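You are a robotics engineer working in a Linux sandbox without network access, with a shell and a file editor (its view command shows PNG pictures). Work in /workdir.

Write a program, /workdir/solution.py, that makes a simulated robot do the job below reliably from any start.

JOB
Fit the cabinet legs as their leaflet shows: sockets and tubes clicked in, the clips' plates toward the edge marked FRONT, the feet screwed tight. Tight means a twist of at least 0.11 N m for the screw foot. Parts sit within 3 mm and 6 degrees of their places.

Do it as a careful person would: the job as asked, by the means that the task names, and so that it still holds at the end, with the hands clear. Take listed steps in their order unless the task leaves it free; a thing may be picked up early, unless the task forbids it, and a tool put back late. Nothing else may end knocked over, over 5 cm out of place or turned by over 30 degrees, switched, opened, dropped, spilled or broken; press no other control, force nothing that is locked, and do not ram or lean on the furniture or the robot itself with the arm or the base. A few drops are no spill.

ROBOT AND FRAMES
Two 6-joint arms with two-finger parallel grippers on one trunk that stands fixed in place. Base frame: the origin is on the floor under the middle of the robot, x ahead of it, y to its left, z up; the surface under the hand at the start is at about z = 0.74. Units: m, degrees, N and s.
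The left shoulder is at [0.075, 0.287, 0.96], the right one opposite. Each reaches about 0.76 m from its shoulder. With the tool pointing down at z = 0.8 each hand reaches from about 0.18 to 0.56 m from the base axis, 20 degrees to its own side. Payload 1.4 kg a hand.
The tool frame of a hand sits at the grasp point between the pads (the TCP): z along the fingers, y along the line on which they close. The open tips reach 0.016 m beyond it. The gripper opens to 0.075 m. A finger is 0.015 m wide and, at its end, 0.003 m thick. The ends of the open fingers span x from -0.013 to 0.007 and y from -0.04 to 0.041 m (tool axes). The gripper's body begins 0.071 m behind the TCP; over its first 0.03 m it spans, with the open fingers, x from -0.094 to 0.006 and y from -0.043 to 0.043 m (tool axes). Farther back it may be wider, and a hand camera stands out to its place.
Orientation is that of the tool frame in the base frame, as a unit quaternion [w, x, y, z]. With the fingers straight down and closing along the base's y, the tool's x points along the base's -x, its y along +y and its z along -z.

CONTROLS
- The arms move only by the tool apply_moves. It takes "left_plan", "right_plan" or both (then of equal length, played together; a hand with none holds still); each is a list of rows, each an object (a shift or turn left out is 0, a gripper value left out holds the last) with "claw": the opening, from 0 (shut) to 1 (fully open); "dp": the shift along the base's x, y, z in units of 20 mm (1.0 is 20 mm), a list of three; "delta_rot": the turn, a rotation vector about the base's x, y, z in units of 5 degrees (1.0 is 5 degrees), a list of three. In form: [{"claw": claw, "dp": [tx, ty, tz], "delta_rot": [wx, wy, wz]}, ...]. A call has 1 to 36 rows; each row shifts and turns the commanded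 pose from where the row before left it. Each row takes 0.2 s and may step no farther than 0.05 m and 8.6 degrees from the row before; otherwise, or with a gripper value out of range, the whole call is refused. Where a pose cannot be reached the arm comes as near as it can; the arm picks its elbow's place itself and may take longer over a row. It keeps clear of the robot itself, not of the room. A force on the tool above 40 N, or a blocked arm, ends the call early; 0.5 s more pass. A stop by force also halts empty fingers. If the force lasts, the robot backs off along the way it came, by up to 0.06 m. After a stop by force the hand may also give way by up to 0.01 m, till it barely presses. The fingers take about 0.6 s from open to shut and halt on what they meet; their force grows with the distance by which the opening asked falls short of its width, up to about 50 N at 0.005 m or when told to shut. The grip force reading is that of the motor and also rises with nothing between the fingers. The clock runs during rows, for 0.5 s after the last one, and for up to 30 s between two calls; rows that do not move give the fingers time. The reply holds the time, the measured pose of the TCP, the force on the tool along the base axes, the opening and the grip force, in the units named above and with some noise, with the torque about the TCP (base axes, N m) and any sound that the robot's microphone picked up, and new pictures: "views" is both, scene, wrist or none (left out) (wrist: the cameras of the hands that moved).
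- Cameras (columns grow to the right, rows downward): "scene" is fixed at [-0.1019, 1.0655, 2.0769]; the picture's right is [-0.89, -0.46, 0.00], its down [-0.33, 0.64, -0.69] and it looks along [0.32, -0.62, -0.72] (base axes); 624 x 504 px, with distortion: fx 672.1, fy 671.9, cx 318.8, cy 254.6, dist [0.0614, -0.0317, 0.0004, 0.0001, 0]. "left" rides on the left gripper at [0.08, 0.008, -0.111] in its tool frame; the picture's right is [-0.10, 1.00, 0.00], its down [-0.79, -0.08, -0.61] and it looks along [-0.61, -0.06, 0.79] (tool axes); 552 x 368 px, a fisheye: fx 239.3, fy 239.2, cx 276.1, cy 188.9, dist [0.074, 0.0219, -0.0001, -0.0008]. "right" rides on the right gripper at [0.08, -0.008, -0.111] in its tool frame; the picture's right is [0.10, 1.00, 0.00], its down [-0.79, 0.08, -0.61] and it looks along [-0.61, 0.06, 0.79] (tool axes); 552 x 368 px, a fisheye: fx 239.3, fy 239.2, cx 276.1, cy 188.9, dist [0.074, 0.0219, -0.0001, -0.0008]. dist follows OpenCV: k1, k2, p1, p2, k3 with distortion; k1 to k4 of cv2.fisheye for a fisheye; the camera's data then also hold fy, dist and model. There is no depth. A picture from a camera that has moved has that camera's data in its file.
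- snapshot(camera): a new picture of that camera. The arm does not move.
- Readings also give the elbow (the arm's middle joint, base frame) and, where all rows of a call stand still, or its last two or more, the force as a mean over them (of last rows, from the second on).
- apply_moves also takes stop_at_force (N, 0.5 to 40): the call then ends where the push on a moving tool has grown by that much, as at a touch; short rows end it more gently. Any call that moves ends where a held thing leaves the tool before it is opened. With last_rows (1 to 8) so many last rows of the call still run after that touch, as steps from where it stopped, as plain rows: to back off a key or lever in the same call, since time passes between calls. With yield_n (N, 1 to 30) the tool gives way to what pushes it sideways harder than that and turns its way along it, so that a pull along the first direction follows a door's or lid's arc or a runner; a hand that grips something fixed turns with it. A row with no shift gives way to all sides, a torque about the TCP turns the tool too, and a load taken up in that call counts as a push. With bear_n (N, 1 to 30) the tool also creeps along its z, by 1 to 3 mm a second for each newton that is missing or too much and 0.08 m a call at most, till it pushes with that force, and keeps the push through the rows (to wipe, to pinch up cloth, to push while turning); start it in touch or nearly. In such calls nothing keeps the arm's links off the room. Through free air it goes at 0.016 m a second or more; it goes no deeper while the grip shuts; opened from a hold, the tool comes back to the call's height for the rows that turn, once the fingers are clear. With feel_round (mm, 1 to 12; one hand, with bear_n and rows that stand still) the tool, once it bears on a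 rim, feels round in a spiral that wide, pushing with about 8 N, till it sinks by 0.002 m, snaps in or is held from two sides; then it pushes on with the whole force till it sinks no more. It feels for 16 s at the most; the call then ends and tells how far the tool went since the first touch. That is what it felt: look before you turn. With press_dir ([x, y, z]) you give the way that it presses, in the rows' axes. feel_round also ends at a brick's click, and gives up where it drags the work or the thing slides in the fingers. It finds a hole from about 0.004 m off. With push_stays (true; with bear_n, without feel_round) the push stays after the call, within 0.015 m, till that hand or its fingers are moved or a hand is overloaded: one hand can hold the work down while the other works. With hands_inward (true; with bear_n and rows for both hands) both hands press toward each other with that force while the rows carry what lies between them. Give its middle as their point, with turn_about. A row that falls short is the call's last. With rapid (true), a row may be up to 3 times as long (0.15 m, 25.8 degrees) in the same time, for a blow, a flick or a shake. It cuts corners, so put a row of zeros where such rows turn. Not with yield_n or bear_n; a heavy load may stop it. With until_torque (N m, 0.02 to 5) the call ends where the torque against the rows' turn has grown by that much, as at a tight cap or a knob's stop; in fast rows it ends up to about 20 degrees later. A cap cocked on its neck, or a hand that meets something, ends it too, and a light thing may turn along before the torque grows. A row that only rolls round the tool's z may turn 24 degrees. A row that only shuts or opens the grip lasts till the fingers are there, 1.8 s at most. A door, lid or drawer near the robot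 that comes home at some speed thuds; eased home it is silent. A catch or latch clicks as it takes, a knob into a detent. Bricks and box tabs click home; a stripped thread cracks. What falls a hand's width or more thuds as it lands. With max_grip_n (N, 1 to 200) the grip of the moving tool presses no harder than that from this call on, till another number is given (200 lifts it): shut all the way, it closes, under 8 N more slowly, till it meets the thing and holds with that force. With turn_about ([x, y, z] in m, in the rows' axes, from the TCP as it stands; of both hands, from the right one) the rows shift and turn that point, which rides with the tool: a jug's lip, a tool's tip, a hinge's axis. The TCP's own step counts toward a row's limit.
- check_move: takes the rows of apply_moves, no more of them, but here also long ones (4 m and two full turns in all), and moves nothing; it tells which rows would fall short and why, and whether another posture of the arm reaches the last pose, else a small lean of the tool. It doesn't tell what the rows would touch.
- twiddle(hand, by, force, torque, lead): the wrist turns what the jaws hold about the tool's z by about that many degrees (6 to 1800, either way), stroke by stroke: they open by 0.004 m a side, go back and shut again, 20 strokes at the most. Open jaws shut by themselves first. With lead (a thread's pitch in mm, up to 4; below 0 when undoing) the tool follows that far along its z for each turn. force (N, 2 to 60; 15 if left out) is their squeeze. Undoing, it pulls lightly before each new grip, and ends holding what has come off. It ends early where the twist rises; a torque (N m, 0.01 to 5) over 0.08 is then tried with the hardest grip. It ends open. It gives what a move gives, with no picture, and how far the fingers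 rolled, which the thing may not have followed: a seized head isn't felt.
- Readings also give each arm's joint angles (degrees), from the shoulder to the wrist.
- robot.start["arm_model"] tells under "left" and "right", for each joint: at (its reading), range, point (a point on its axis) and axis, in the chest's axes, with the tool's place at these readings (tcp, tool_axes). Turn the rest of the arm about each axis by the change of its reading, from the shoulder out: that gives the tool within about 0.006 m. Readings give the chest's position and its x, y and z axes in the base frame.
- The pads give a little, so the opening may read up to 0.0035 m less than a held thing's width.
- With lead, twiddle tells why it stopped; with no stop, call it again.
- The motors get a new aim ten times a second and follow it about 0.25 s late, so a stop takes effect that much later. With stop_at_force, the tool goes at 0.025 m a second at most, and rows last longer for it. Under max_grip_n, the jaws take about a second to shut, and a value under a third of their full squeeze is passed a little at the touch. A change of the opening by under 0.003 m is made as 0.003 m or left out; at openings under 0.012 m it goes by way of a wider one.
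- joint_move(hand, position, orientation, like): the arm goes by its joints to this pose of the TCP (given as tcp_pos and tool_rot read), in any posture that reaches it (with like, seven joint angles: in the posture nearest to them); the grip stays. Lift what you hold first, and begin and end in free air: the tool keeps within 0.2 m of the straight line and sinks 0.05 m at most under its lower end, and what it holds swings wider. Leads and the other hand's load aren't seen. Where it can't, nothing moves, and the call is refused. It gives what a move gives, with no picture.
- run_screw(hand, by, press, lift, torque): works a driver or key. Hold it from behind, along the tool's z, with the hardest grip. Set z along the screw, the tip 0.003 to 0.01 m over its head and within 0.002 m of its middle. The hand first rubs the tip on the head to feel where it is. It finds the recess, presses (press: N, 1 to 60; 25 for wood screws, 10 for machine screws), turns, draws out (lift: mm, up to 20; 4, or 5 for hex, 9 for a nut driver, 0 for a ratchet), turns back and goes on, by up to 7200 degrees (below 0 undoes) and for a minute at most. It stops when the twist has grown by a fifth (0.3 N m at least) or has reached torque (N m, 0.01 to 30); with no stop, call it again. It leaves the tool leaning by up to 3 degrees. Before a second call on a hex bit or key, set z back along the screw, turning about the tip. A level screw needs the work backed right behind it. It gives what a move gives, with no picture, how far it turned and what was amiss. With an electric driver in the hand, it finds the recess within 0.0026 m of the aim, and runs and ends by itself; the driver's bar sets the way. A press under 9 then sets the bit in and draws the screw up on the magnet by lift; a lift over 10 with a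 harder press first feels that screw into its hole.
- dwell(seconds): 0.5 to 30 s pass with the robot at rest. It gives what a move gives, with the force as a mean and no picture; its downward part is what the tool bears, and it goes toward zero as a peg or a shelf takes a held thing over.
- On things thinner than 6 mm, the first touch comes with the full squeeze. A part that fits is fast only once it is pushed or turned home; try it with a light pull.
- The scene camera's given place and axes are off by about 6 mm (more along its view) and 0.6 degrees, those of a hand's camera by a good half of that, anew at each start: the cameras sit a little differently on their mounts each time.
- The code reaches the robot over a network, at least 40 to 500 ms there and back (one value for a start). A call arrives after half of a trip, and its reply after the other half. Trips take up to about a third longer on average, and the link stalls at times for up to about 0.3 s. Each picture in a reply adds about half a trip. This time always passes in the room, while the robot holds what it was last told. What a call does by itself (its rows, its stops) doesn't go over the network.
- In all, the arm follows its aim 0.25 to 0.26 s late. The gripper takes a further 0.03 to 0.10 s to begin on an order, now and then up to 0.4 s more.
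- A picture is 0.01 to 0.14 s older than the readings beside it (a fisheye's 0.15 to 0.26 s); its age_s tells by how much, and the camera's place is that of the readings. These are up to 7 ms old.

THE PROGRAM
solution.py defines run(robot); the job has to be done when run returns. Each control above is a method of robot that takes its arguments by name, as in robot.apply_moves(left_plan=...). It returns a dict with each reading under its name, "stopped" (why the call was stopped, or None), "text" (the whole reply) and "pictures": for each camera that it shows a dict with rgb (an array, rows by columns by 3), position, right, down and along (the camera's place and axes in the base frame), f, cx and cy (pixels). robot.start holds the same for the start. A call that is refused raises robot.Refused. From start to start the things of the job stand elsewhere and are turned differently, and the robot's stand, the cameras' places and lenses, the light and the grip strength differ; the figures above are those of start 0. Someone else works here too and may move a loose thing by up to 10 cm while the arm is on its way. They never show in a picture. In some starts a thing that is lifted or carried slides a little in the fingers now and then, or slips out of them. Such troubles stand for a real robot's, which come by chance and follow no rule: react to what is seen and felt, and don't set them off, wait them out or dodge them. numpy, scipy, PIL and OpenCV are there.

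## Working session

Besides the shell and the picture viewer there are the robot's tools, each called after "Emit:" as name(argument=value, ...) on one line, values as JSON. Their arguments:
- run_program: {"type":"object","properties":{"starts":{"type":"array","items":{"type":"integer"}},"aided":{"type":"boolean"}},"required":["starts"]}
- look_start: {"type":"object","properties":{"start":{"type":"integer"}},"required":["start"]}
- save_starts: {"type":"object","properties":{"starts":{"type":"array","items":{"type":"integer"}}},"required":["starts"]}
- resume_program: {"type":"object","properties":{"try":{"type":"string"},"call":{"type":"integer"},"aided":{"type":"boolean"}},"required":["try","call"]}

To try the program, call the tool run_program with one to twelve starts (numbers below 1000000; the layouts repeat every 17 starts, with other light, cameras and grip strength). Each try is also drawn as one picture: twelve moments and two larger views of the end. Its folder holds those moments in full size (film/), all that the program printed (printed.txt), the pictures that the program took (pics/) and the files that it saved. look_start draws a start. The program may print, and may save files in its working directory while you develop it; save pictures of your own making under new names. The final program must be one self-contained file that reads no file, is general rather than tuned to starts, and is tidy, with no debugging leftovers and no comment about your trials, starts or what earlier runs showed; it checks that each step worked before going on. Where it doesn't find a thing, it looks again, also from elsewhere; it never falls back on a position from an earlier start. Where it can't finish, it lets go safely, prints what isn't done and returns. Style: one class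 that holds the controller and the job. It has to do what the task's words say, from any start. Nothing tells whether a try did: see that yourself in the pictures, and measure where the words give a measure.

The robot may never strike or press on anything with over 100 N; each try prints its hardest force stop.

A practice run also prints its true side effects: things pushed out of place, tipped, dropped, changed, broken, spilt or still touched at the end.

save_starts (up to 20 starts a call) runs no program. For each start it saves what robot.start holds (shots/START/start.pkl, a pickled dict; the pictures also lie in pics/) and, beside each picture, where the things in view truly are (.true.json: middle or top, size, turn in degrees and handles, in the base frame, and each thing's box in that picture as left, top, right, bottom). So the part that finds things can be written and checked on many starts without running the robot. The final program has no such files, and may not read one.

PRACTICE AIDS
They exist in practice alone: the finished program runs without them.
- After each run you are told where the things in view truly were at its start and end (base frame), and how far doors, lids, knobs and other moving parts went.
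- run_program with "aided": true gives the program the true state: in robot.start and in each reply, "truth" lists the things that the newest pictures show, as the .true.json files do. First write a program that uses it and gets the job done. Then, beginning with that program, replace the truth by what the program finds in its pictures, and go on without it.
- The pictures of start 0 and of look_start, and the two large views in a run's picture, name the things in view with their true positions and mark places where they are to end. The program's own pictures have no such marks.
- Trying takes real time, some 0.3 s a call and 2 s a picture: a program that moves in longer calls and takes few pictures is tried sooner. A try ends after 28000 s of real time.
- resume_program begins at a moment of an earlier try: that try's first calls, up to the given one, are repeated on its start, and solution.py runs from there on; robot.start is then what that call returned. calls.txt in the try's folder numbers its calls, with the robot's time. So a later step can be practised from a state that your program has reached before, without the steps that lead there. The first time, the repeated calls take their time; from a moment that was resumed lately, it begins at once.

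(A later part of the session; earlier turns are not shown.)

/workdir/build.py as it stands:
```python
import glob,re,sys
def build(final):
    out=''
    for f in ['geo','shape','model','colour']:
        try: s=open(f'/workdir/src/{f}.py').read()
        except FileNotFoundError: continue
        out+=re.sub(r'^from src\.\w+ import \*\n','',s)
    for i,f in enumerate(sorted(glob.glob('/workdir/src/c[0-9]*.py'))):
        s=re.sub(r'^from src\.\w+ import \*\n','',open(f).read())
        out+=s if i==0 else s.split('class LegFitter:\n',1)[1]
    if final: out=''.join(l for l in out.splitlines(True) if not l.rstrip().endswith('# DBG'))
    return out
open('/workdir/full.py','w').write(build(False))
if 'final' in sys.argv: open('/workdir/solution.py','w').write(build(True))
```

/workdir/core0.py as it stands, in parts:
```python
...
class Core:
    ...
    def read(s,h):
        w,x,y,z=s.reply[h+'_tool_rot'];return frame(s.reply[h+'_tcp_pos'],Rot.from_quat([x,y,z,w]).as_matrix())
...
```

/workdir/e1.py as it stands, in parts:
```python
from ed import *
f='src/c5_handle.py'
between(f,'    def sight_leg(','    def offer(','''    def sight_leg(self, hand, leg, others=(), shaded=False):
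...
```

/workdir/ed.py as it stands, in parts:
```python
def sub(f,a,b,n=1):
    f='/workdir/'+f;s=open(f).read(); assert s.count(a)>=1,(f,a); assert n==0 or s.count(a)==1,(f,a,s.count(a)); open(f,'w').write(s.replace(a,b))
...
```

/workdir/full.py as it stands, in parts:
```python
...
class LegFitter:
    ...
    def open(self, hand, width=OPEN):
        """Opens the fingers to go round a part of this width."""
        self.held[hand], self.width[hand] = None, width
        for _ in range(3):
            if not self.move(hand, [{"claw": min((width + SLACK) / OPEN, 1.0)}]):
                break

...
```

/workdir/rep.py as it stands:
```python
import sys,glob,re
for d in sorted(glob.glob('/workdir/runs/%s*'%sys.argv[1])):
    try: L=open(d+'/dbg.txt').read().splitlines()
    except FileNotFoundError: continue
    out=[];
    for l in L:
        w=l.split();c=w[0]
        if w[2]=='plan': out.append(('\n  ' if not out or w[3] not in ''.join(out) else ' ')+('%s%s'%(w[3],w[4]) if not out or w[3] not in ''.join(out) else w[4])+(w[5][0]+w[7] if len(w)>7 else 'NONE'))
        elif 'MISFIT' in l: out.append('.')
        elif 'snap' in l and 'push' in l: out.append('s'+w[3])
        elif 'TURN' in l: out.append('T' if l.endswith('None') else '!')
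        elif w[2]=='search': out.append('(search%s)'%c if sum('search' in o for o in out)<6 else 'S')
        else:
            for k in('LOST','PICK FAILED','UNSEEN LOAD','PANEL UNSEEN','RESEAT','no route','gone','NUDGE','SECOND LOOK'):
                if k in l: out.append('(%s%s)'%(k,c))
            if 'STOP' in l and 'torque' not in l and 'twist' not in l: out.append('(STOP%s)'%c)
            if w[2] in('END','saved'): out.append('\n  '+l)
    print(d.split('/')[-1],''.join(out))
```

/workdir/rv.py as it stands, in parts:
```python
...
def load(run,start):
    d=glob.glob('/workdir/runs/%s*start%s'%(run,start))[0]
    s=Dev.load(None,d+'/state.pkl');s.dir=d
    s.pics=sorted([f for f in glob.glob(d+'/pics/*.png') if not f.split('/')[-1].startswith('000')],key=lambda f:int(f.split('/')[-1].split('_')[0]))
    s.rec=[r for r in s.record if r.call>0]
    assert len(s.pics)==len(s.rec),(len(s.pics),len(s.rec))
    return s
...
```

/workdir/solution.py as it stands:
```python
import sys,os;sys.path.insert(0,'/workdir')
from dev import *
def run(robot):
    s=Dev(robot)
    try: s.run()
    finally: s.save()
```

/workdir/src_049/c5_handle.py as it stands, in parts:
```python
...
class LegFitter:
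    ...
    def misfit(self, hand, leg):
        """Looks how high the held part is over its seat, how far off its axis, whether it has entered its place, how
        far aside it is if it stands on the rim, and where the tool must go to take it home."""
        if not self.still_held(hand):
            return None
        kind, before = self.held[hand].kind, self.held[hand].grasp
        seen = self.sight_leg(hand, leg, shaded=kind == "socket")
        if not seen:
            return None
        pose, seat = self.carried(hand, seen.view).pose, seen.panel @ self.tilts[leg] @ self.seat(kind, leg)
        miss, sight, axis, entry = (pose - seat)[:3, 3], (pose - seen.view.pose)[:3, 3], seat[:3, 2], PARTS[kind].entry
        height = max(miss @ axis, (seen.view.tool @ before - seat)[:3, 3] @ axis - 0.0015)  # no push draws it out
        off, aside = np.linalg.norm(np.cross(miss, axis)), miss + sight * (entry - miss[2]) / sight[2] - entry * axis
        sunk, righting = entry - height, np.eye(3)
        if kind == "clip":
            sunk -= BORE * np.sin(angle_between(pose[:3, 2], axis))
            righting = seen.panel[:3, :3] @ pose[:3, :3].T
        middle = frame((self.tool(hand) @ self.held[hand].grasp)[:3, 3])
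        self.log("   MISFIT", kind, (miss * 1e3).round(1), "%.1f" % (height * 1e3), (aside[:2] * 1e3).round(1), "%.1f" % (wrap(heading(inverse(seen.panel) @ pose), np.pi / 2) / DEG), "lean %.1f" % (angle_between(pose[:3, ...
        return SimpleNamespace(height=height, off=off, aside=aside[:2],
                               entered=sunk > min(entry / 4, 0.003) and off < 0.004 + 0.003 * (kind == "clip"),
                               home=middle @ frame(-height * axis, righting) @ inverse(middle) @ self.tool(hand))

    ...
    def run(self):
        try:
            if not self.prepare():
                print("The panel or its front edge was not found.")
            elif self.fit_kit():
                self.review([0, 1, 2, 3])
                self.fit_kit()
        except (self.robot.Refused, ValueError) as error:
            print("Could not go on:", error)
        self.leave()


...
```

```bash
cd /workdir; python3 rep.py 049 | cut -c1-400; grep -h "REJECTED\|ANEW" runs/049*/dbg.txt; python3 build.py final && cp solution.py sol_049.py && python3 -c "import ast;ast.parse(open('solution.py').read())" && wc solution.py && sed -n 1,30p solution.py
```

```text
049_start100 
  socket3r30.s12 2l30..s18 1r30.s18 0l30...s18
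  tube3l-0 3r10.s12 2l10.s12 1l-60 1r10.s6 0l-90 0l-40 0r10.s18
  clip1l-0 1r10.. 0l10(PICK FAILED#409)(search#423) 0l-0..
  foot3r10.TTTTTT!! 2r20.TTTTTT!! 1r-0.TTTTTT!! 0r20.TTTTTT!!
  #893 1857s END {'socket': [], 'tube': [], 'clip': [], 'foot': []}
  #893 1857s saved state cpu 189 real 1731
049_start101 
  socket0r30.s12 1l30.s12 2r30..s12 3l30..s12
  tube0r20.s18 1l10..s24 2l20..s12 3l-40 3r10.s18
  clip0l-0 0r10.. 1l-10..
  foot0r10.TTTTTT!! 1r30.TTTTTTT!! 3r-0.TTTTTT!! 2r-10.TTTTTT!!
  #844 2066s END {'socket': [], 'tube': [], 'clip': [], 'foot': []}
  #844 2066s saved state cpu 166 real 1866
049_start102 
  socket2l30.s12 3r30....s12 0l30...s18 1r30.s12
  tube2l20.s18 3l-0 3r10.s18 0l10.s12 1l20..s18
  clip0l10.. 1l10..
  foot2r-0 2l20.TTTTTTTTTTT!! 3r10.TTTTTT!!! 0r30.TTTTTT!! 1r-0.TTTTTT!!
  #862 1870s END {'socket': [], 'tube': [], 'clip': [], 'foot': []}
  #862 1870s saved state cpu 160 real 1699
049_start103 
  socket3r30.s12 2l30.s18 1r30.s12 0l30..(RESEAT#188).s6
  tube3r30.s18 2l-0..s18 1l60 1r10.s12 0r-60 0r10.s18
  clip1r-0.. 0l10..
  foot3r10.TTTTTTT!! 2r30.TTTTTTTTTTTT!! 1r10(SECOND LOOK#657)(search#670) 1r-10.TTTTTT!! 0r30.TTTTTT!!
  #872 1767s END {'socket': [], 'tube': [], 'clip': [], 'foot': []}
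  #872 1767s saved state cpu 166 real 1614
049_start97 (search#103)
  socket3r30.s12 2l30.s12 1r30(PICK FAILED#159)(search#173) 1r30..s12 0l20...s12
  tube3r30.s18 2l10...s18 1l20(gone#327)(search#339)(search#361)(search#399) 1l20...............s18 0l10.s12
  clip1l-10.. 0l10..
  foot3r10.TTTTTTT!! 2r30.TTTTTTT!! 1r-0(PICK FAILED#877)(search#891) 1r-10. 0r-50 0r10.TTTTTT!!TTTTTT!!
  #1131 2374s END {'socket': [], 'tube': [], 'clip': [], 'foot': []}
  #1131 2374s saved state cpu 232 real 2109
049_start98 
  socket3r30.s12 2l30...s12 1l30..(SECOND LOOK#182)(PANEL UNSEEN#183)(search#195) 0l30..s18 1r30.s12
  tube2l10.s12 3l30.............. 3r10.s12 0l10.s18 1l20.s18
  clip0l10.. 1l10..
  foot2r-0 2l10.TTTTTT!! 3r10.TTTTTTT!! 0r20.TTTTTT!! 1r40 1r10.TTTTTT!!
  #999 1946s END {'socket': [], 'tube': [], 'clip': [], 'foot': []}
  #999 1946s saved state cpu 189 real 1869
049_start99 
  socket2l30..s12 3r30.s12 0l30.s12 1r40..(RESEAT#191).s18
  tube3r30..s18 2l10.s18 1l-0 1r10..s12 0l-50(STOP#320)(LOST#320)(search#334) 0l-40 0l10.s18
  clip1r10(SECOND LOOK#389)(PANEL UNSEEN#390)(search#402)(SECOND LOOK#405)(PANEL UNSEEN#406)(search#418) 1r-0.. 0l-10 0l10..
  foot3r10.TTTTTT!! 2r20.TTTTTTTTTTT!! 1r-0.TTTTTT!! 0r40 0l10.TTTTTT!!
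  #958 1940s END {'socket': [], 'tube': [], 'clip': [], 'foot': []}
  #958 1940s saved state cpu 180 real 1743
  2175  14327 118593 solution.py
"""Fits four cabinet legs to their floor panel: sockets, tubes, plinth clips and screw feet.

The hand cameras are calibrated against the panel's holes. Parts are found by their shapes, grasped,
measured again in the fingers and fitted in the leaflet's order; every step is checked before the next.
"""
import itertools
from types import SimpleNamespace

import cv2
import numpy as np
from scipy import ndimage
from scipy.sparse.csgraph import shortest_path
from scipy.spatial import ConvexHull
from scipy.spatial.transform import Rotation

DEG = np.pi / 180
UP = np.array([0.0, 0.0, 1.0])
HANDS = ("left", "right")


# ---------------------------------------------------------------- geometry

def rotation(v):
    """Rotation matrices of rotation vectors."""
    v = np.asarray(v, float)
    angle = np.linalg.norm(v, axis=-1)[..., None, None] + 1e-12
    k = np.zeros(v.shape[:-1] + (3, 3))
    k[..., 0, 1], k[..., 0, 2], k[..., 1, 2] = -v[..., 2], v[..., 1], -v[..., 0]
    k = k - np.swapaxes(k, -1, -2)
    return np.eye(3) + np.sin(angle) / angle * k + (1 - np.cos(angle)) / angle ** 2 * (k @ k)
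```

View /workdir/runs/049_start101/film.png

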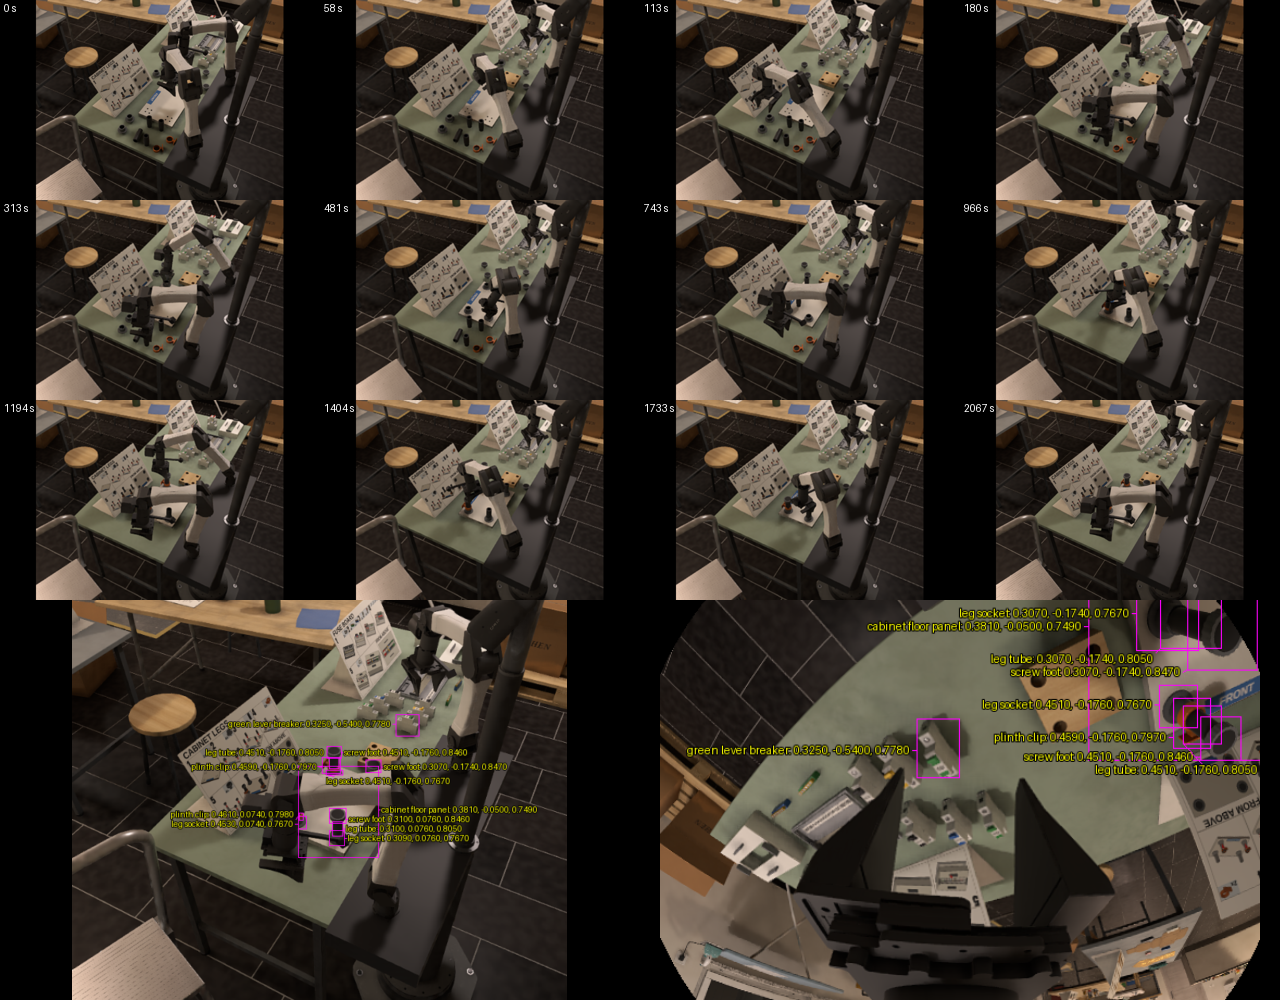

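```bash
cd /workdir && cat seg.py; grep -n "plan tube" runs/049_start97/dbg.txt runs/049_start98/dbg.txt | cut -c1-100; python3 seg.py 049 98 270 330 170 | grep -v "start\|panel" | head -70
```

```text
import sys,glob,re
d=glob.glob('/workdir/runs/%s*start%s'%(sys.argv[1],sys.argv[2]))[0]
for l in open(d+'/dbg.txt'):
    m=re.match(r'#(\d+) \d+s (.*)',l)
    if m and int(sys.argv[3])<=int(m[1])<=int(sys.argv[4]) and (len(sys.argv)>5 or not re.match('panel|local',m[2])): print('#'+m[1],re.sub(r' +',' ',m[2])[:int(sys.argv[5]) if len(sys.argv)>5 else 250])
runs/049_start97/dbg.txt:98:#249 590s plan tube 3 right 1.2 30
runs/049_start97/dbg.txt:119:#278 644s plan tube 2 left 0.0 10
runs/049_start97/dbg.txt:147:#324 722s plan tube 1 left 0.4 20
runs/049_start97/dbg.txt:164:#399 947s plan tube 1 left 0.4 20
runs/049_start97/dbg.txt:255:#553 1167s plan tube 0 left 0.0 10
runs/049_start98/dbg.txt:116:#252 522s plan tube 2 left 0.0 10
runs/049_start98/dbg.txt:133:#279 570s plan tube 3 left 1.6 30
runs/049_start98/dbg.txt:212:#420 753s plan tube 3 right 0.0 10
runs/049_start98/dbg.txt:229:#443 798s plan tube 0 left 0.0 10
runs/049_start98/dbg.txt:247:#471 847s plan tube 1 left 0.3 20
#271  offered [-0.6 0.3 16.8] [0.1 0.1 0.1] lag [ 0.8 -1.2 -2.7] F [0.7, -0.2, 1.9] Tz 0.02 gap 0.0307 
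#272 load 0.7 -0.3 0.1 0.0 0.1 0.2 -0.0
#272  MISFIT tube [ 0.1 0.1 16.7] 16.7 [-3.5 1.5] 0.1 lean 0.4
#273  slide 6 [-0.9 0.3 3.6] [-0. -0.1 -0.1] lag [-2.8 1. -2.8] F [-0.2, 0.7, 2.7] Tz 0.03 gap 0.0307 
#274  push 6 [-1.4 1.1 -0.6] [0.2 0.2 0. ] lag [-1. 1. -6.1] F [3.0, -1.1, 11.5] Tz -0.05 gap 0.0307 
#275  push 12 [-1.8 1. -3.3] [ 0.2 0.1 -0.1] lag [-5.7 1.7 -9.2] F [3.1, -1.6, 17.0] Tz -0.03 gap 0.0307 ['heard: snap']
#279 INSPECT tube 2 0.82 -0.0 -0.1 -0.5 0.0 0.1 -0.0
#279 plan tube 3 left 1.6 30
#282 pick left tube [0.4117 0.352 0.7405] 0.75 -0.9 -1.0 -0.5 -0.3 0.1 0.0 
#284 lowered [-0.8 0.1 1. ]
#287 load 0.79 0.4 0.0 0.8 0.2 -0.4 -0.0
#289 load 0.76 -0.1 0.5 0.2 -0.0 -0.2 0.0
#289 leg 3 0.4 [0. 0.]
#293  offered [-0.1 -3.2 20.1] [-0.9 0.2 0.6] lag [-0.1 1.8 -8.2] F [5.1, -4.2, 10.6] Tz 0.0 gap 0.0304 
#294 load 0.67 -1.1 3.1 -0.2 1.8 0.6 -0.0
#294  MISFIT tube [-0.6 0. 22.4] 22.4 [-0.8 1.2] 15.8 lean 0.9
#303  offered [-1.3 -2.4 20.5] [-0.4 0.4 -0.2] lag [ 1.2 -0.4 -7.3] F [-0.4, 1.1, 10.2] Tz 0.05 gap 0.0304 
#304 load 0.64 -0.4 1.8 -0.3 1.1 0.3 -0.0
#304  MISFIT tube [-0.4 0.5 22. ] 22.0 [-0.7 2. ] 15.1 lean 0.7
#313  offered [-0. -2.8 19.9] [-0.1 0.1 0.2] lag [ 1.4 -0.3 -6.1] F [-0.6, 0.3, 8.4] Tz 0.04 gap 0.0304 
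#314 load 0.67 -0.1 0.5 0.3 0.3 0.0 -0.0
#314  MISFIT tube [ 1.6 -1.1 22.1] 22.1 [1.3 0.4] 15.4 lean 0.1
#323  offered [-0.6 -4.2 18.9] [-0.5 0.3 0.5] lag [ 1. 0.7 -7. ] F [4.1, -2.9, 11.4] Tz 0.05 gap 0.0301 
#324 load 0.7 -0.4 1.5 -0.3 0.9 0.2 -0.0
#324  MISFIT tube [ 0.7 -2. 21.2] 21.3 [0.2 0.4] 15.8 lean 0.4
```

```bash
cd /workdir && python3 seg.py 049 97 399 520 150 | grep  "MISFIT\|load\|pick\|offered\|push" | head -60
```

```text
#403 pick left tube [0.4346 0.1828 0.7404] 0.68 0.9 1.7 -0.4 0.0 -0.2 -0.0 
#409 load 0.72 1.1 -1.6 0.4 -1.0 -0.3 -0.0
#411 load 0.74 -0.9 -0.2 -0.0 -0.1 0.5 -0.0
#419  offered [ 0.2 -2.4 21.2] [-0.4 -0.1 -0.1] lag [ 0.7 1.3 -6.8] F [1.7, -2.1, 9.9] Tz -0.06 gap 0.031 
#420 load 0.71 -0.1 -0.3 -0.2 0.0 0.2 -0.0
#420  MISFIT tube [ 2.7 -2.6 21.9] 21.9 [ 3. -1.3] 0.3 lean 0.4
#429  offered [-3.2 1.5 19.3] [0. 0.2 0. ] lag [ 1.6 -0.7 -7.4] F [3.9, -4.6, 11.0] Tz -0.06 gap 0.031 
#430 load 0.76 -0.2 -0.3 -0.2 0.0 0.1 -0.0
#430  MISFIT tube [-0.7 1.3 21.5] 21.5 [-0.4 2.9] 0.4 lean 0.4
#434  offered [-0.7 1.2 20.1] [ 0.2 -0.1 0.1] lag [-0.4 -3. -3.9] F [4.1, -7.1, 6.7] Tz 0.05 gap 0.031 
#435 load 0.74 -0.1 -0.5 -0.2 -0.1 0.0 -0.0
#435  MISFIT tube [ 1.4 0.8 21.3] 21.4 [1.8 2.5] 0.4 lean 0.4
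#443  offered [-4. 1.6 19.3] [0.3 0.2 0.4] lag [ 3.2 -2.1 -6.4] F [3.6, -5.8, 12.1] Tz -0.08 gap 0.031 
#444 load 0.76 0.0 0.0 -0.1 0.1 -0.0 0.0
#444  MISFIT tube [-1.4 1.9 21.3] 21.2 [-1.1 3.7] 0.8 lean 0.2
#453  offered [-5.2 1.8 20.5] [ 0.7 0.3 -0.1] lag [ 1.1 -4.9 -6.3] F [3.4, -4.4, 11.3] Tz -0.07 gap 0.031 
#454 load 0.75 0.1 0.2 0.1 0.1 -0.0 0.0
#454  MISFIT tube [-1.9 3.3 21.3] 21.3 [-1.6 4.9] 0.2 lean 0.5
#463  offered [-3.2 -0.1 19.1] [0.4 0.1 0.2] lag [ 2.4 -2.5 -6.2] F [-0.6, 0.7, 8.3] Tz -0.08 gap 0.031 
#464 load 0.76 -0.0 -0.3 -0.1 -0.1 -0.0 -0.0
#464  MISFIT tube [ 0.1 -0. 21.1] 21.1 [0.5 1.9] 0.6 lean 0.2
#472  offered [-3. -1.7 19.8] [ 0.2 0.2 -0.1] lag [ 0.2 -3.1 -6.3] F [3.7, -4.8, 10.8] Tz 0.02 gap 0.031 
#473 load 0.73 0.0 -0.2 -0.1 -0.1 -0.1 -0.0
#473  MISFIT tube [-0.6 -1.6 21. ] 21.0 [-0.1 0.4] 0.2 lean 0.2
#476  offered [-1.3 -2.7 18.6] [0. 0.1 0.1] lag [ 1.7 -0.8 -6.7] F [2.8, -5.6, 10.4] Tz -0.03 gap 0.031 
#477 load 0.73 0.1 -0.0 0.0 0.1 -0.1 0.0
#477  MISFIT tube [ 0.4 -3.4 21. ] 21.0 [ 0.8 -1.4] 0.2 lean 0.2
#482  offered [-2. -4. 19.9] [-0.1 -0.1 -0.2] lag [-0.8 -1.5 -6.2] F [4.3, -5.2, 9.4] Tz 0.01 gap 0.031 
#483 load 0.72 0.2 0.2 -0.1 0.2 -0.3 0.0
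#483  MISFIT tube [ 1.5 -3.8 21. ] 21.0 [ 2. -1.8] 0.2 lean 0.6
#492  offered [-3. -3.2 16.9] [ 0.1 0.1 -0. ] lag [ 1.5 -0.3 -1.1] F [2.0, -3.8, 0.3] Tz -0.01 gap 0.031 
#493 load 0.75 -0.0 -0.4 -0.1 -0.2 -0.0 -0.0
#493  MISFIT tube [-2.1 -4. 17.5] 17.5 [-0.7 0.5] 0.4 lean 0.3
#502  offered [-3.5 -3.8 13.9] [-0. 0.1 0. ] lag [ 2.6 -0.1 0.8] F [3.4, -7.5, 0.5] Tz -0.05 gap 0.0308 
#503 load 0.77 0.2 -0.0 -0.0 -0.0 -0.1 0.0
#503  MISFIT tube [-2.1 -3.7 14. ] 14.0 [0.2 3.4] 0.4 lean 0.3
#512  offered [-3.7 -4.4 16.5] [ 0.1 0.2 -0. ] lag [ 1.8 -1.3 -0. ] F [2.3, -4.3, 1.4] Tz 0.0 gap 0.0308 
#513 load 0.74 -0.0 0.0 -0.0 0.0 -0.0 0.0
#513  MISFIT tube [-2. -3.8 16. ] 16.0 [-0.2 1.7] 0.4 lean 0.0
```

```bash
cd /workdir && python3 seg.py 049 97 513 553 150 | grep  "MISFIT\|load\|pick\|offered\|push\|slide\|INSP\|panel" | head -30; python3 seg.py 049 97 399 425 150 | grep panel; python3 seg.py 049 98 324 425 170 | grep "MISFIT\|put" | head -70; ls runs/049_start97/o | awk -F_ '$1>=411 && $1<=513' | tr '\n' ' '; cat mont.py
```

```text
#513 load 0.74 -0.0 0.0 -0.0 0.0 -0.0 0.0
#513 panel 0.77 [ 0.6 -0.4 1.6 -0.4 0.2 -0. ]
#513  MISFIT tube [-2. -3.8 16. ] 16.0 [-0.2 1.7] 0.4 lean 0.0
#522  offered [-3.6 -4.5 17.3] [0.1 0.1 0. ] lag [ 1.7 -1.4 -2.1] F [-5.2, 6.1, -1.0] Tz -0.05 gap 0.0308 
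#523 load 0.75 -0.1 -0.1 -0.0 -0.0 0.0 -0.0
#523 panel 0.79 [-0.5 0.1 0.3 -0.5 0.3 0.1]
#523  MISFIT tube [-2.2 -4.5 18.1] 18.1 [-1.1 -0.5] 0.4 lean 0.3
#532  offered [-2. -5.9 19.7] [-0.2 -0.1 -0. ] lag [-0.8 -1.4 -5.4] F [1.7, -1.0, 9.2] Tz 0.03 gap 0.0308 
#533 load 0.72 0.1 0.0 0.0 0.1 -0.1 0.0
#533 panel 0.77 [ 0.2 -0.4 0.3 -0.3 0.3 -0.1]
#533  MISFIT tube [ 0.1 -5.4 20.9] 20.9 [ 0.6 -3.4] 0.4 lean 0.4
#536 load 0.81 -1.6 1.2 0.4 0.5 0.6 0.0
#536 panel 0.83 [ 0.7 -0.8 -0.3 -0. -0.1 0.5]
#544  offered [ 0.3 0.4 13.6] [ 0. -0.1 -0.1] lag [-1.1 -1.3 -0.1] F [0.7, -2.8, 0.5] Tz 0.07 gap 0.0308 
#545 load 0.79 -0.2 0.1 0.3 0.0 -0.3 -0.0
#545 panel 0.82 [-0.7 -0.5 -1.4 -0.2 0. 0.1]
#545  MISFIT tube [ 0.5 -0. 15. ] 15.0 [-5.9 2.2] -0.2 lean 0.5
#546  slide 6 [-0.1 0.8 1.3] [0.2 0.1 0.1] lag [-4.1 3.4 -3.1] F [-4.6, 8.6, -0.3] Tz 0.06 gap 0.031 
#547  push 6 [ 0.3 1.7 -0.4] [0.3 0.2 0.1] lag [-3.1 3. -6.3] F [3.1, -6.0, 9.2] Tz 0.06 gap 0.031 
#548  push 12 [-1.2 1.7 -2.4] [ 0.4 0.2 -0.1] lag [ -6.3 8. -11.6] F [2.9, -5.3, 14.0] Tz 0.0 gap 0.031 
#549  push 18 [-2.4 2.6 -4. ] [ 0.6 0.2 -0.3] lag [-10.3 14.7 -15.5] F [2.0, -3.3, 17.8] Tz 0.08 gap 0.0308 ['heard: snap']
#553 panel 0.81 [ 0.3 -0. 0.3 0. -0.1 -0.3]
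#553 INSPECT tube 1 0.81 -0.1 -0.2 -1.1 0.1 -0.0 0.0
#399 panel 0.78 [-0. 0.1 0.6 0. -0.1 0. ]
#411 panel 0.82 [-0.6 1.5 1.3 -0.2 0.2 -0.2]
#420 panel 0.79 [ 0.6 -1.9 0.5 -0.3 0.3 -0.3]
#324  MISFIT tube [ 0.7 -2. 21.2] 21.3 [0.2 0.4] 15.8 lean 0.4
#334  MISFIT tube [ 0.6 -2.2 21.2] 21.2 [0.2 0.2] 15.2 lean 0.0
#340  MISFIT tube [ 1.6 -4. 20.1] 20.1 [ 1.1 -0.4] 15.2 lean 0.1
#350  MISFIT tube [ 0.4 -3. 21.2] 21.2 [-0.1 -0.6] 15.5 lean 0.1
#357  MISFIT tube [ 0.4 -2.9 21.1] 21.1 [-0.1 -0.4] 15.4 lean 0.2
#367  MISFIT tube [ 1.5 -5.3 18.8] 18.8 [ 0.6 -0.2] 15.0 lean 0.6
#377  MISFIT tube [ 1.5 -5.2 18.8] 18.8 [ 0.5 -0.1] 14.9 lean 0.6
#384  MISFIT tube [-0.6 -4.1 21.7] 21.7 [-1. -2.1] 15.2 lean 0.5
#393  MISFIT tube [ 1.3 -4.8 19.9] 19.9 [ 0.5 -1. ] 14.7 lean 1.0
#403  MISFIT tube [-1.1 -3.1 22. ] 22.0 [-1.4 -1.4] 15.2 lean 0.7
#413  MISFIT tube [ 0.6 -3.2 21.2] 21.2 [-0. -0.6] 15.1 lean 1.0
#418  put [-0.2 -0.5 -0.2] [-0.3 0.3 0. ] lag [-0.5 -0.9 -3.3] F [-5.5, 2.0, 4.6] Tz -0.03 gap 0.0301 
411_63.png 411_64.png 420_65.png 420_66.png 430_67.png 430_68.png 435_69.png 435_70.png 444_71.png 444_72.png 454_73.png 454_74.png 464_75.png 464_76.png 473_77.png 473_78.png 477_79.png 477_80.png 483_81.png 483_82.png 493_83.png 493_84.png 503_85.png 503_86.png 513_87.png 513_88.png import cv2,sys,numpy as np
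def mont(files,out,cols=3,scale=1.0,gamma=1.0):
    ims=[]
    for f in files:
        im=cv2.imread(f) if isinstance(f,str) else f
        if gamma!=1: im=(255*(im/255.)**gamma).astype(np.uint8)
        im=cv2.resize(im,None,fx=scale,fy=scale,interpolation=cv2.INTER_CUBIC if scale>1 else cv2.INTER_AREA)
        if isinstance(f,str): cv2.putText(im,f.split('/')[-1][:-4],(3,14),0,.5,(0,255,255),1)
        ims.append(im)
    h=max(i.shape[0] for i in ims);w=max(i.shape[1] for i in ims)
    rows=(len(ims)+cols-1)//cols
    o=np.zeros((rows*h,min(cols,len(ims))*w,3),np.uint8)
    for k,i in enumerate(ims): o[k//cols*h:k//cols*h+i.shape[0],k%cols*w:k%cols*w+i.shape[1]]=i
    cv2.imwrite(out,o)
if __name__=='__main__':
    mont(sys.argv[4:],'/workdir/pics/m.png',int(sys.argv[1]),float(sys.argv[2]),float(sys.argv[3]))
```

```bash
cd /workdir && python3 mont.py 4 1 1 runs/049_start97/o/{411_*,473_*,503_*,536_*,545_*}.png runs/049_start98/o/{289_*,350_*,377_*}.png; python3 - <<'E'
from rv import *
for st,a,b,xy in (('97',405,553,None),('98',287,420,None)):
    s=load('049',st)
    for r in s.rec:
        if a<=r.call<=b:
            T=[t for t in r.truth if 'tube' in t['name'] and t['centre'][2]>.812]
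            if not T: continue
            t=T[0];S=min((x for x in r.truth if 'socket' in x['name']),key=lambda x:np.linalg.norm(np.subtract(x['centre'],t['centre'])))
            P=[x for x in r.truth if 'panel' in x['name']][0]
            print(st,r.call,t['centre'],t['tilt'],S['centre'],S['tilt'],P['centre'],P['yaw'])
E
```

```text
97 409 [0.419, 0.18, 0.819] 1 [0.433, 0.093, 0.767] 0 [0.36, -0.032, 0.749] -90.0
97 411 [0.29, -0.152, 0.85] 0 [0.29, -0.158, 0.767] 0 [0.36, -0.032, 0.749] -90.0
97 420 [0.294, -0.158, 0.829] 1 [0.29, -0.158, 0.767] 0 [0.36, -0.032, 0.749] -90.0
97 430 [0.291, -0.154, 0.828] 1 [0.29, -0.158, 0.767] 0 [0.36, -0.032, 0.749] -90.0
97 435 [0.293, -0.154, 0.828] 1 [0.29, -0.158, 0.767] 0 [0.36, -0.032, 0.749] -90.0
97 444 [0.29, -0.153, 0.829] 1 [0.29, -0.158, 0.767] 0 [0.36, -0.032, 0.749] -90.0
97 454 [0.29, -0.152, 0.829] 1 [0.29, -0.158, 0.767] 0 [0.36, -0.032, 0.749] -90.0
97 464 [0.291, -0.155, 0.828] 1 [0.29, -0.158, 0.767] 0 [0.36, -0.032, 0.749] -90.0
97 473 [0.291, -0.156, 0.828] 1 [0.29, -0.158, 0.767] 0 [0.36, -0.032, 0.749] -90.0
97 477 [0.292, -0.158, 0.828] 1 [0.29, -0.158, 0.767] 0 [0.36, -0.032, 0.749] -90.0
97 483 [0.292, -0.158, 0.828] 1 [0.29, -0.158, 0.767] 0 [0.36, -0.032, 0.749] -90.0
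97 493 [0.29, -0.158, 0.825] 1 [0.29, -0.158, 0.767] 0 [0.36, -0.032, 0.749] -90.0
97 503 [0.29, -0.158, 0.822] 1 [0.29, -0.158, 0.767] 0 [0.36, -0.032, 0.749] -90.0
97 513 [0.29, -0.158, 0.824] 1 [0.29, -0.158, 0.767] 0 [0.36, -0.032, 0.749] -90.0
97 523 [0.29, -0.159, 0.826] 1 [0.29, -0.158, 0.767] 0 [0.36, -0.032, 0.749] -90.0
97 533 [0.292, -0.159, 0.828] 1 [0.29, -0.158, 0.767] 0 [0.36, -0.032, 0.749] -90.0
97 536 [0.29, -0.155, 0.844] 1 [0.29, -0.158, 0.767] 0 [0.36, -0.032, 0.749] -90.0
97 545 [0.289, -0.157, 0.821] 1 [0.29, -0.158, 0.767] 0 [0.36, -0.032, 0.749] -90.0
98 287 [0.419, 0.335, 0.817] 1 [0.459, 0.133, 0.767] 0 [0.377, 0.013, 0.749] -94.0
98 289 [0.439, -0.118, 0.846] 0 [0.44, -0.117, 0.767] 0 [0.377, 0.013, 0.749] -94.0
98 294 [0.44, -0.116, 0.828] 4 [0.44, -0.117, 0.767] 0 [0.377, 0.013, 0.749] -94.0
98 304 [0.44, -0.116, 0.828] 5 [0.44, -0.117, 0.767] 0 [0.377, 0.013, 0.749] -94.0
98 314 [0.442, -0.117, 0.828] 5 [0.44, -0.117, 0.767] 0 [0.377, 0.013, 0.749] -94.0
98 324 [0.441, -0.118, 0.827] 7 [0.44, -0.117, 0.767] 0 [0.377, 0.013, 0.749] -94.0
98 334 [0.441, -0.118, 0.827] 6 [0.44, -0.117, 0.767] 0 [0.377, 0.013, 0.749] -94.0
98 340 [0.441, -0.119, 0.826] 6 [0.44, -0.117, 0.767] 0 [0.377, 0.013, 0.749] -94.0
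98 350 [0.44, -0.119, 0.827] 6 [0.44, -0.117, 0.767] 0 [0.377, 0.013, 0.749] -94.0
98 357 [0.44, -0.119, 0.827] 6 [0.44, -0.117, 0.767] 0 [0.377, 0.013, 0.749] -94.0
98 367 [0.441, -0.12, 0.825] 6 [0.44, -0.117, 0.767] 0 [0.377, 0.013, 0.749] -94.0
98 377 [0.441, -0.12, 0.825] 6 [0.44, -0.117, 0.767] 0 [0.377, 0.013, 0.749] -94.0
98 384 [0.439, -0.119, 0.828] 6 [0.44, -0.117, 0.767] 0 [0.377, 0.013, 0.749] -94.0
98 393 [0.44, -0.12, 0.826] 6 [0.44, -0.117, 0.767] 0 [0.377, 0.013, 0.749] -94.0
98 403 [0.439, -0.118, 0.828] 6 [0.44, -0.117, 0.767] 0 [0.377, 0.013, 0.749] -94.0
98 413 [0.44, -0.118, 0.827] 6 [0.44, -0.117, 0.767] 0 [0.377, 0.013, 0.749] -94.0
98 416 [0.388, 0.043, 0.82] 7 [0.459, 0.133, 0.767] 0 [0.377, 0.013, 0.749] -94.0
```

View /workdir/pics/m.png

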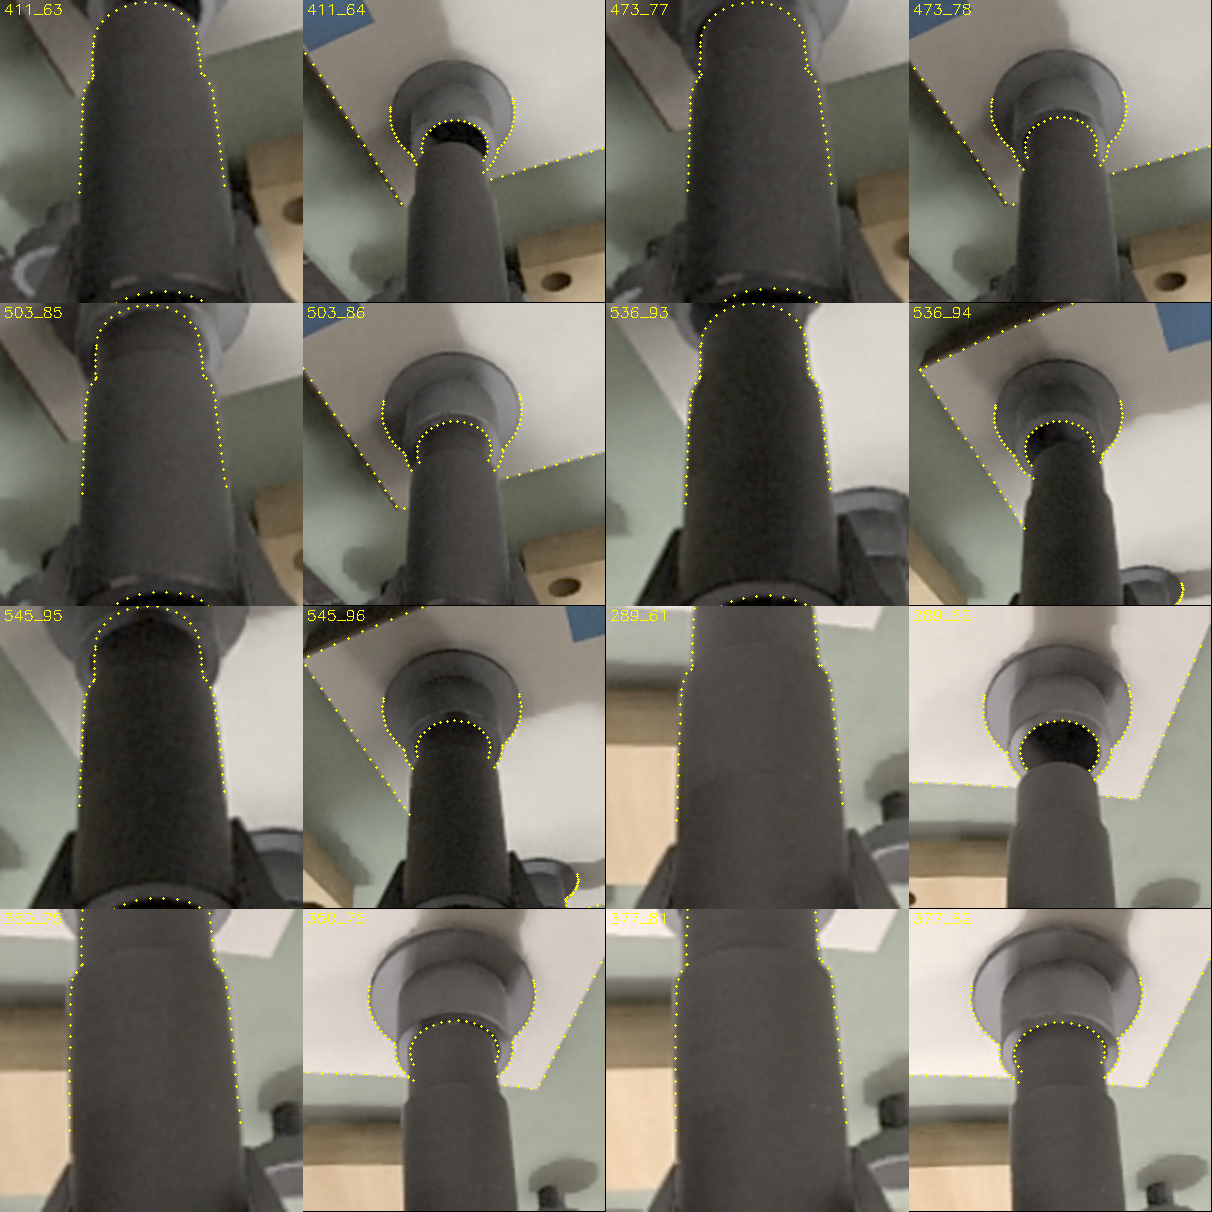

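```bash
cd /workdir && python3 - <<'E'
from ed import *
f='src/c5_handle.py'
sub(f,'''        return SimpleNamespace(height=height, off=off, aside=aside[:2],
                               entered=sunk > min(entry / 4, 0.003) and off < 0.004 + 0.003 * (kind == "clip"),
''','''        entered = sunk > min(entry / 4, 0.003) and off < (0.007 if kind in ("tube", "clip") else 0.004)
        return SimpleNamespace(height=height, off=off, aside=aside[:2], entered=entered,
''')
sub(f,'''        except (self.robot.Refused, ValueError) as error:
            print("Could not go on:", error)
''','''        except Exception as error:  # whatever went wrong, the hands are to let go safely
            print("Could not go on:", repr(error))
''')
E
python3 build.py final && python3 lint.py | grep -v "unused local"; sed -n 30,96p solution.py; cat src/shape.py; grep -n "self\.log\|self\.show\|self\.keep\|self\.state\|self\.mark\|open(\"\|pickle\|truth" solution.py
```

```text
unused globals {'grasps_of', '_', 'surface'}
unused methods set() stored never read set() self undefined set()
long []
words []
    return np.eye(3) + np.sin(angle) / angle * k + (1 - np.cos(angle)) / angle ** 2 * (k @ k)


def rotvec(r):
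    """Rotation vectors of rotation matrices (turns under half a circle)."""
    s = 0.5 * np.stack([r[..., 2, 1] - r[..., 1, 2], r[..., 0, 2] - r[..., 2, 0],
                        r[..., 1, 0] - r[..., 0, 1]], -1)
    sine = np.linalg.norm(s, axis=-1, keepdims=True) + 1e-12
    cosine = (r[..., 0, 0] + r[..., 1, 1] + r[..., 2, 2] - 1)[..., None] / 2
    return s * np.arctan2(sine, cosine) / sine


def frame(p=(0, 0, 0), r=np.eye(3)):
    """4 x 4 poses of positions and rotation matrices."""
    p, r = np.asarray(p, float), np.asarray(r, float)
    t = np.zeros(np.broadcast_shapes(p.shape[:-1], r.shape[:-2]) + (4, 4))
    t[..., :3, :3], t[..., :3, 3], t[..., 3, 3] = r, p, 1
    return t


def turn(x=0.0, y=0.0, z=0.0):
    return frame(r=rotation(np.stack(np.broadcast_arrays(x, y, z), -1)))


def shift(x=0.0, y=0.0, z=0.0):
    return frame(np.stack(np.broadcast_arrays(x, y, z), -1))


def inverse(t):
    r = np.swapaxes(t[..., :3, :3], -1, -2)
    return frame(-(r @ t[..., :3, 3:])[..., 0], r)


def apply(t, points):
    """Points moved by a pose, or by each of several poses."""
    if t.ndim == 2:
        return np.asarray(points) @ t[:3, :3].T + t[:3, 3]
    return np.asarray(points) @ np.swapaxes(t[..., :3, :3], -1, -2) + t[..., None, :3, 3]


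def twist(v):
    v = np.asarray(v, float)
    return frame(v[..., :3], rotation(v[..., 3:]))


def untwist(t):
    return np.concatenate([t[..., :3, 3], rotvec(t[..., :3, :3])], -1)


def unit(v):
    return v / (np.linalg.norm(v, axis=-1, keepdims=True) + 1e-12)


def heading(t):
    return np.arctan2(t[1, 0] - t[0, 1], t[0, 0] + t[1, 1])


def angle_between(a, b):
    return np.arctan2(np.linalg.norm(np.cross(a, b)), np.dot(a, b))


def aligning(a, b):
    """The smallest rotation that takes direction a to direction b."""
    return rotation(unit(np.cross(a, b)) * angle_between(a, b))


def blend(a, b, f):
from src.geo import *


# ---------------------------------------------------------------- shapes

def cylinder(radius, low, high, bore=0.0, x=0.0, y=0.0):
    return ("cylinder", x / 1000, y / 1000, radius / 1000, bore / 1000, low / 1000, high / 1000)


def box(x, y, z):
    return ("box", np.array([x[0], y[0], z[0]]) / 1000, np.array([x[1], y[1], z[1]]) / 1000)


def first_hit(solids, eye, direction):
    """How far along each direction from the eye the solids are first met; inf for a miss."""
    direction = np.where(np.abs(direction) < 1e-9, 1e-9, direction)
    nearest = np.full(direction.shape[:-1], np.inf)
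    for solid in solids:
        if solid[0] == "box":
            a, b = (solid[1] - eye) / direction, (solid[2] - eye) / direction
            enter, leave = np.minimum(a, b).max(-1), np.maximum(a, b).min(-1)
        else:
            _, x, y, radius, bore, low, high = solid
            flat = direction[..., 0] ** 2 + direction[..., 1] ** 2
            middle = ((x - eye[0]) * direction[..., 0] + (y - eye[1]) * direction[..., 1]) / flat
            miss = ((x - eye[0]) ** 2 + (y - eye[1]) ** 2) / flat - middle ** 2
            half, hollow = (np.sqrt(np.maximum(r * r / flat - miss, 0)) for r in (radius, bore))
            a, b = (low - eye[2]) / direction[..., 2], (high - eye[2]) / direction[..., 2]
            enter, leave = np.maximum(middle - half, np.minimum(a, b)), np.minimum(middle + half, np.maximum(a, b))
            enter = np.where(np.abs(enter - middle) < hollow, middle + hollow, enter)
        nearest = np.where((enter < leave) & (enter > 0), np.minimum(nearest, enter), nearest)
    return nearest


def outline(solids, rings, eye, step):
    """Points on the edges that the eye sees, their tangents, the way to the background, and which
    of them lie on the rings (round edges on a top face, darker inside)."""
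    pieces = []

    def line(a, b, outward):
        n = max(2, int(np.linalg.norm(b - a) / step))
        pieces.append((a + (b - a) * ((np.arange(n) + 0.5) / n)[:, None], np.tile(unit(b - a), (n, 1)),
                       np.tile(outward, (n, 1)), np.zeros(n, bool)))

    def circle(middle, radius):
        a = np.linspace(0, 2 * np.pi, max(12, int(2 * np.pi * radius / step)), endpoint=False)
        radial = np.stack([np.cos(a), np.sin(a), 0 * a], 1)
        return middle + radius * radial, np.cross(UP, radial), radial

    for solid in solids:
        if solid[0] == "box":
            for along, a, b in itertools.product(range(3), (1, 2), (1, 2)):
                i, j = (along + 1) % 3, (along + 2) % 3
                start, end, outward = solid[1].copy(), solid[2].copy(), np.zeros(3)
                start[i] = end[i] = solid[a][i]
                start[j] = end[j] = solid[b][j]
                outward[i], outward[j] = 2 * a - 3, 2 * b - 3
                if (outward[i] * (eye[i] - start[i]) > 0) != (outward[j] * (eye[j] - start[j]) > 0):
                    line(start, end, unit(outward))
            continue
        _, x, y, radius, bore, low, high = solid
        for (z, cap), (r, side) in itertools.product(((low, -1), (high, 1)), ((radius, 1), (bore, -1))):
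            if r > 0:
                points, tangents, radial = circle(np.array([x, y, z]), r)
                keep = (side * (radial * (eye - points)).sum(1) > 0) != (cap * (eye[2] - z) > 0)
                pieces.append((points[keep], tangents[keep], unit(side * radial + cap * UP)[keep],
                               np.zeros(keep.sum(), bool)))
        distance = np.hypot(eye[0] - x, eye[1] - y)
        if distance > 1.05 * radius:
            for a in np.arctan2(eye[1] - y, eye[0] - x) + np.array([1, -1]) * np.arccos(radius / distance):
                radial = np.array([np.cos(a), np.sin(a), 0])
                line(radius * radial + [x, y, low], radius * radial + [x, y, high], radial)
    for radius, middle in rings:
        if unit(eye - middle)[2] > 0.3:
            points, tangents, radial = circle(middle, radius)
            pieces.append((points, tangents, radial, np.ones(len(points), bool)))
    points, tangents, outward, inner = (np.concatenate(p) for p in zip(*pieces))
    sight = unit(points - eye)
    away = unit(np.cross(sight, tangents))
    away *= np.sign((away * outward).sum(1))[:, None]
    clear = np.isinf(first_hit(solids, eye, points + 0.3 * step * away - eye))
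    keep = np.where(inner, True, clear)
    return points[keep], tangents[keep], away[keep], inner[keep]


def edge_offsets(image, at, normal, span, either=False):
    """Where along each normal the image rises most, or changes most either way, and by what share of its level."""
    steps = np.arange(-span - 1, span + 1.01, 0.5)
    line = at[:, None] + steps[:, None] * normal[:, None]
    side = normal[:, None, ::-1] * [1, -1]
    profile = (sample(image, line) + sample(image, line + side) + sample(image, line - side)) / 3
    rise = profile[:, 4:] - profile[:, :-4]
    rise = np.abs(rise) if either else rise
    steps = steps[2:-2]
    best = np.argmax((rise * np.exp(-0.5 * (steps / (0.9 * span)) ** 2))[:, 1:-1], 1) + 1
    rows = np.arange(len(at))
    for _ in range(2):
        best = np.clip(best + (rise[rows, best + 1] > rise[rows, best]) - (rise[rows, best - 1] > rise[rows, best]),
                       1, len(steps) - 2)
    a, b, c = rise[rows, best - 1], rise[rows, best], rise[rows, best + 1]
    peak = (b >= a) & (b >= c)
    return (steps[best] + 0.25 * np.clip((a - c) / np.minimum(a - 2 * b + c, -1e-6), -2, 2),
            b * peak / (np.abs(profile[rows, best + 2]) + 0.1))
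1265:            seed.score = self.showing(views, kind, apply(seed.pose, INSIDES[kind]))
1288:            scores = self.showing(views, kind, points) - 20 * np.maximum(-0.002 - self.room(points, things), 0).max(-1)
1304:            shares = self.showing(views, kind, apply(poses, INSIDES[kind]))
```

```bash
cd /workdir && rm -rf src_050 && cp -r src src_050 && cp solution.py sol_050.py && md5sum solution.py
```

```text
0ba8737c8f3a7ffa800ad46c684b6dcf  solution.py
```

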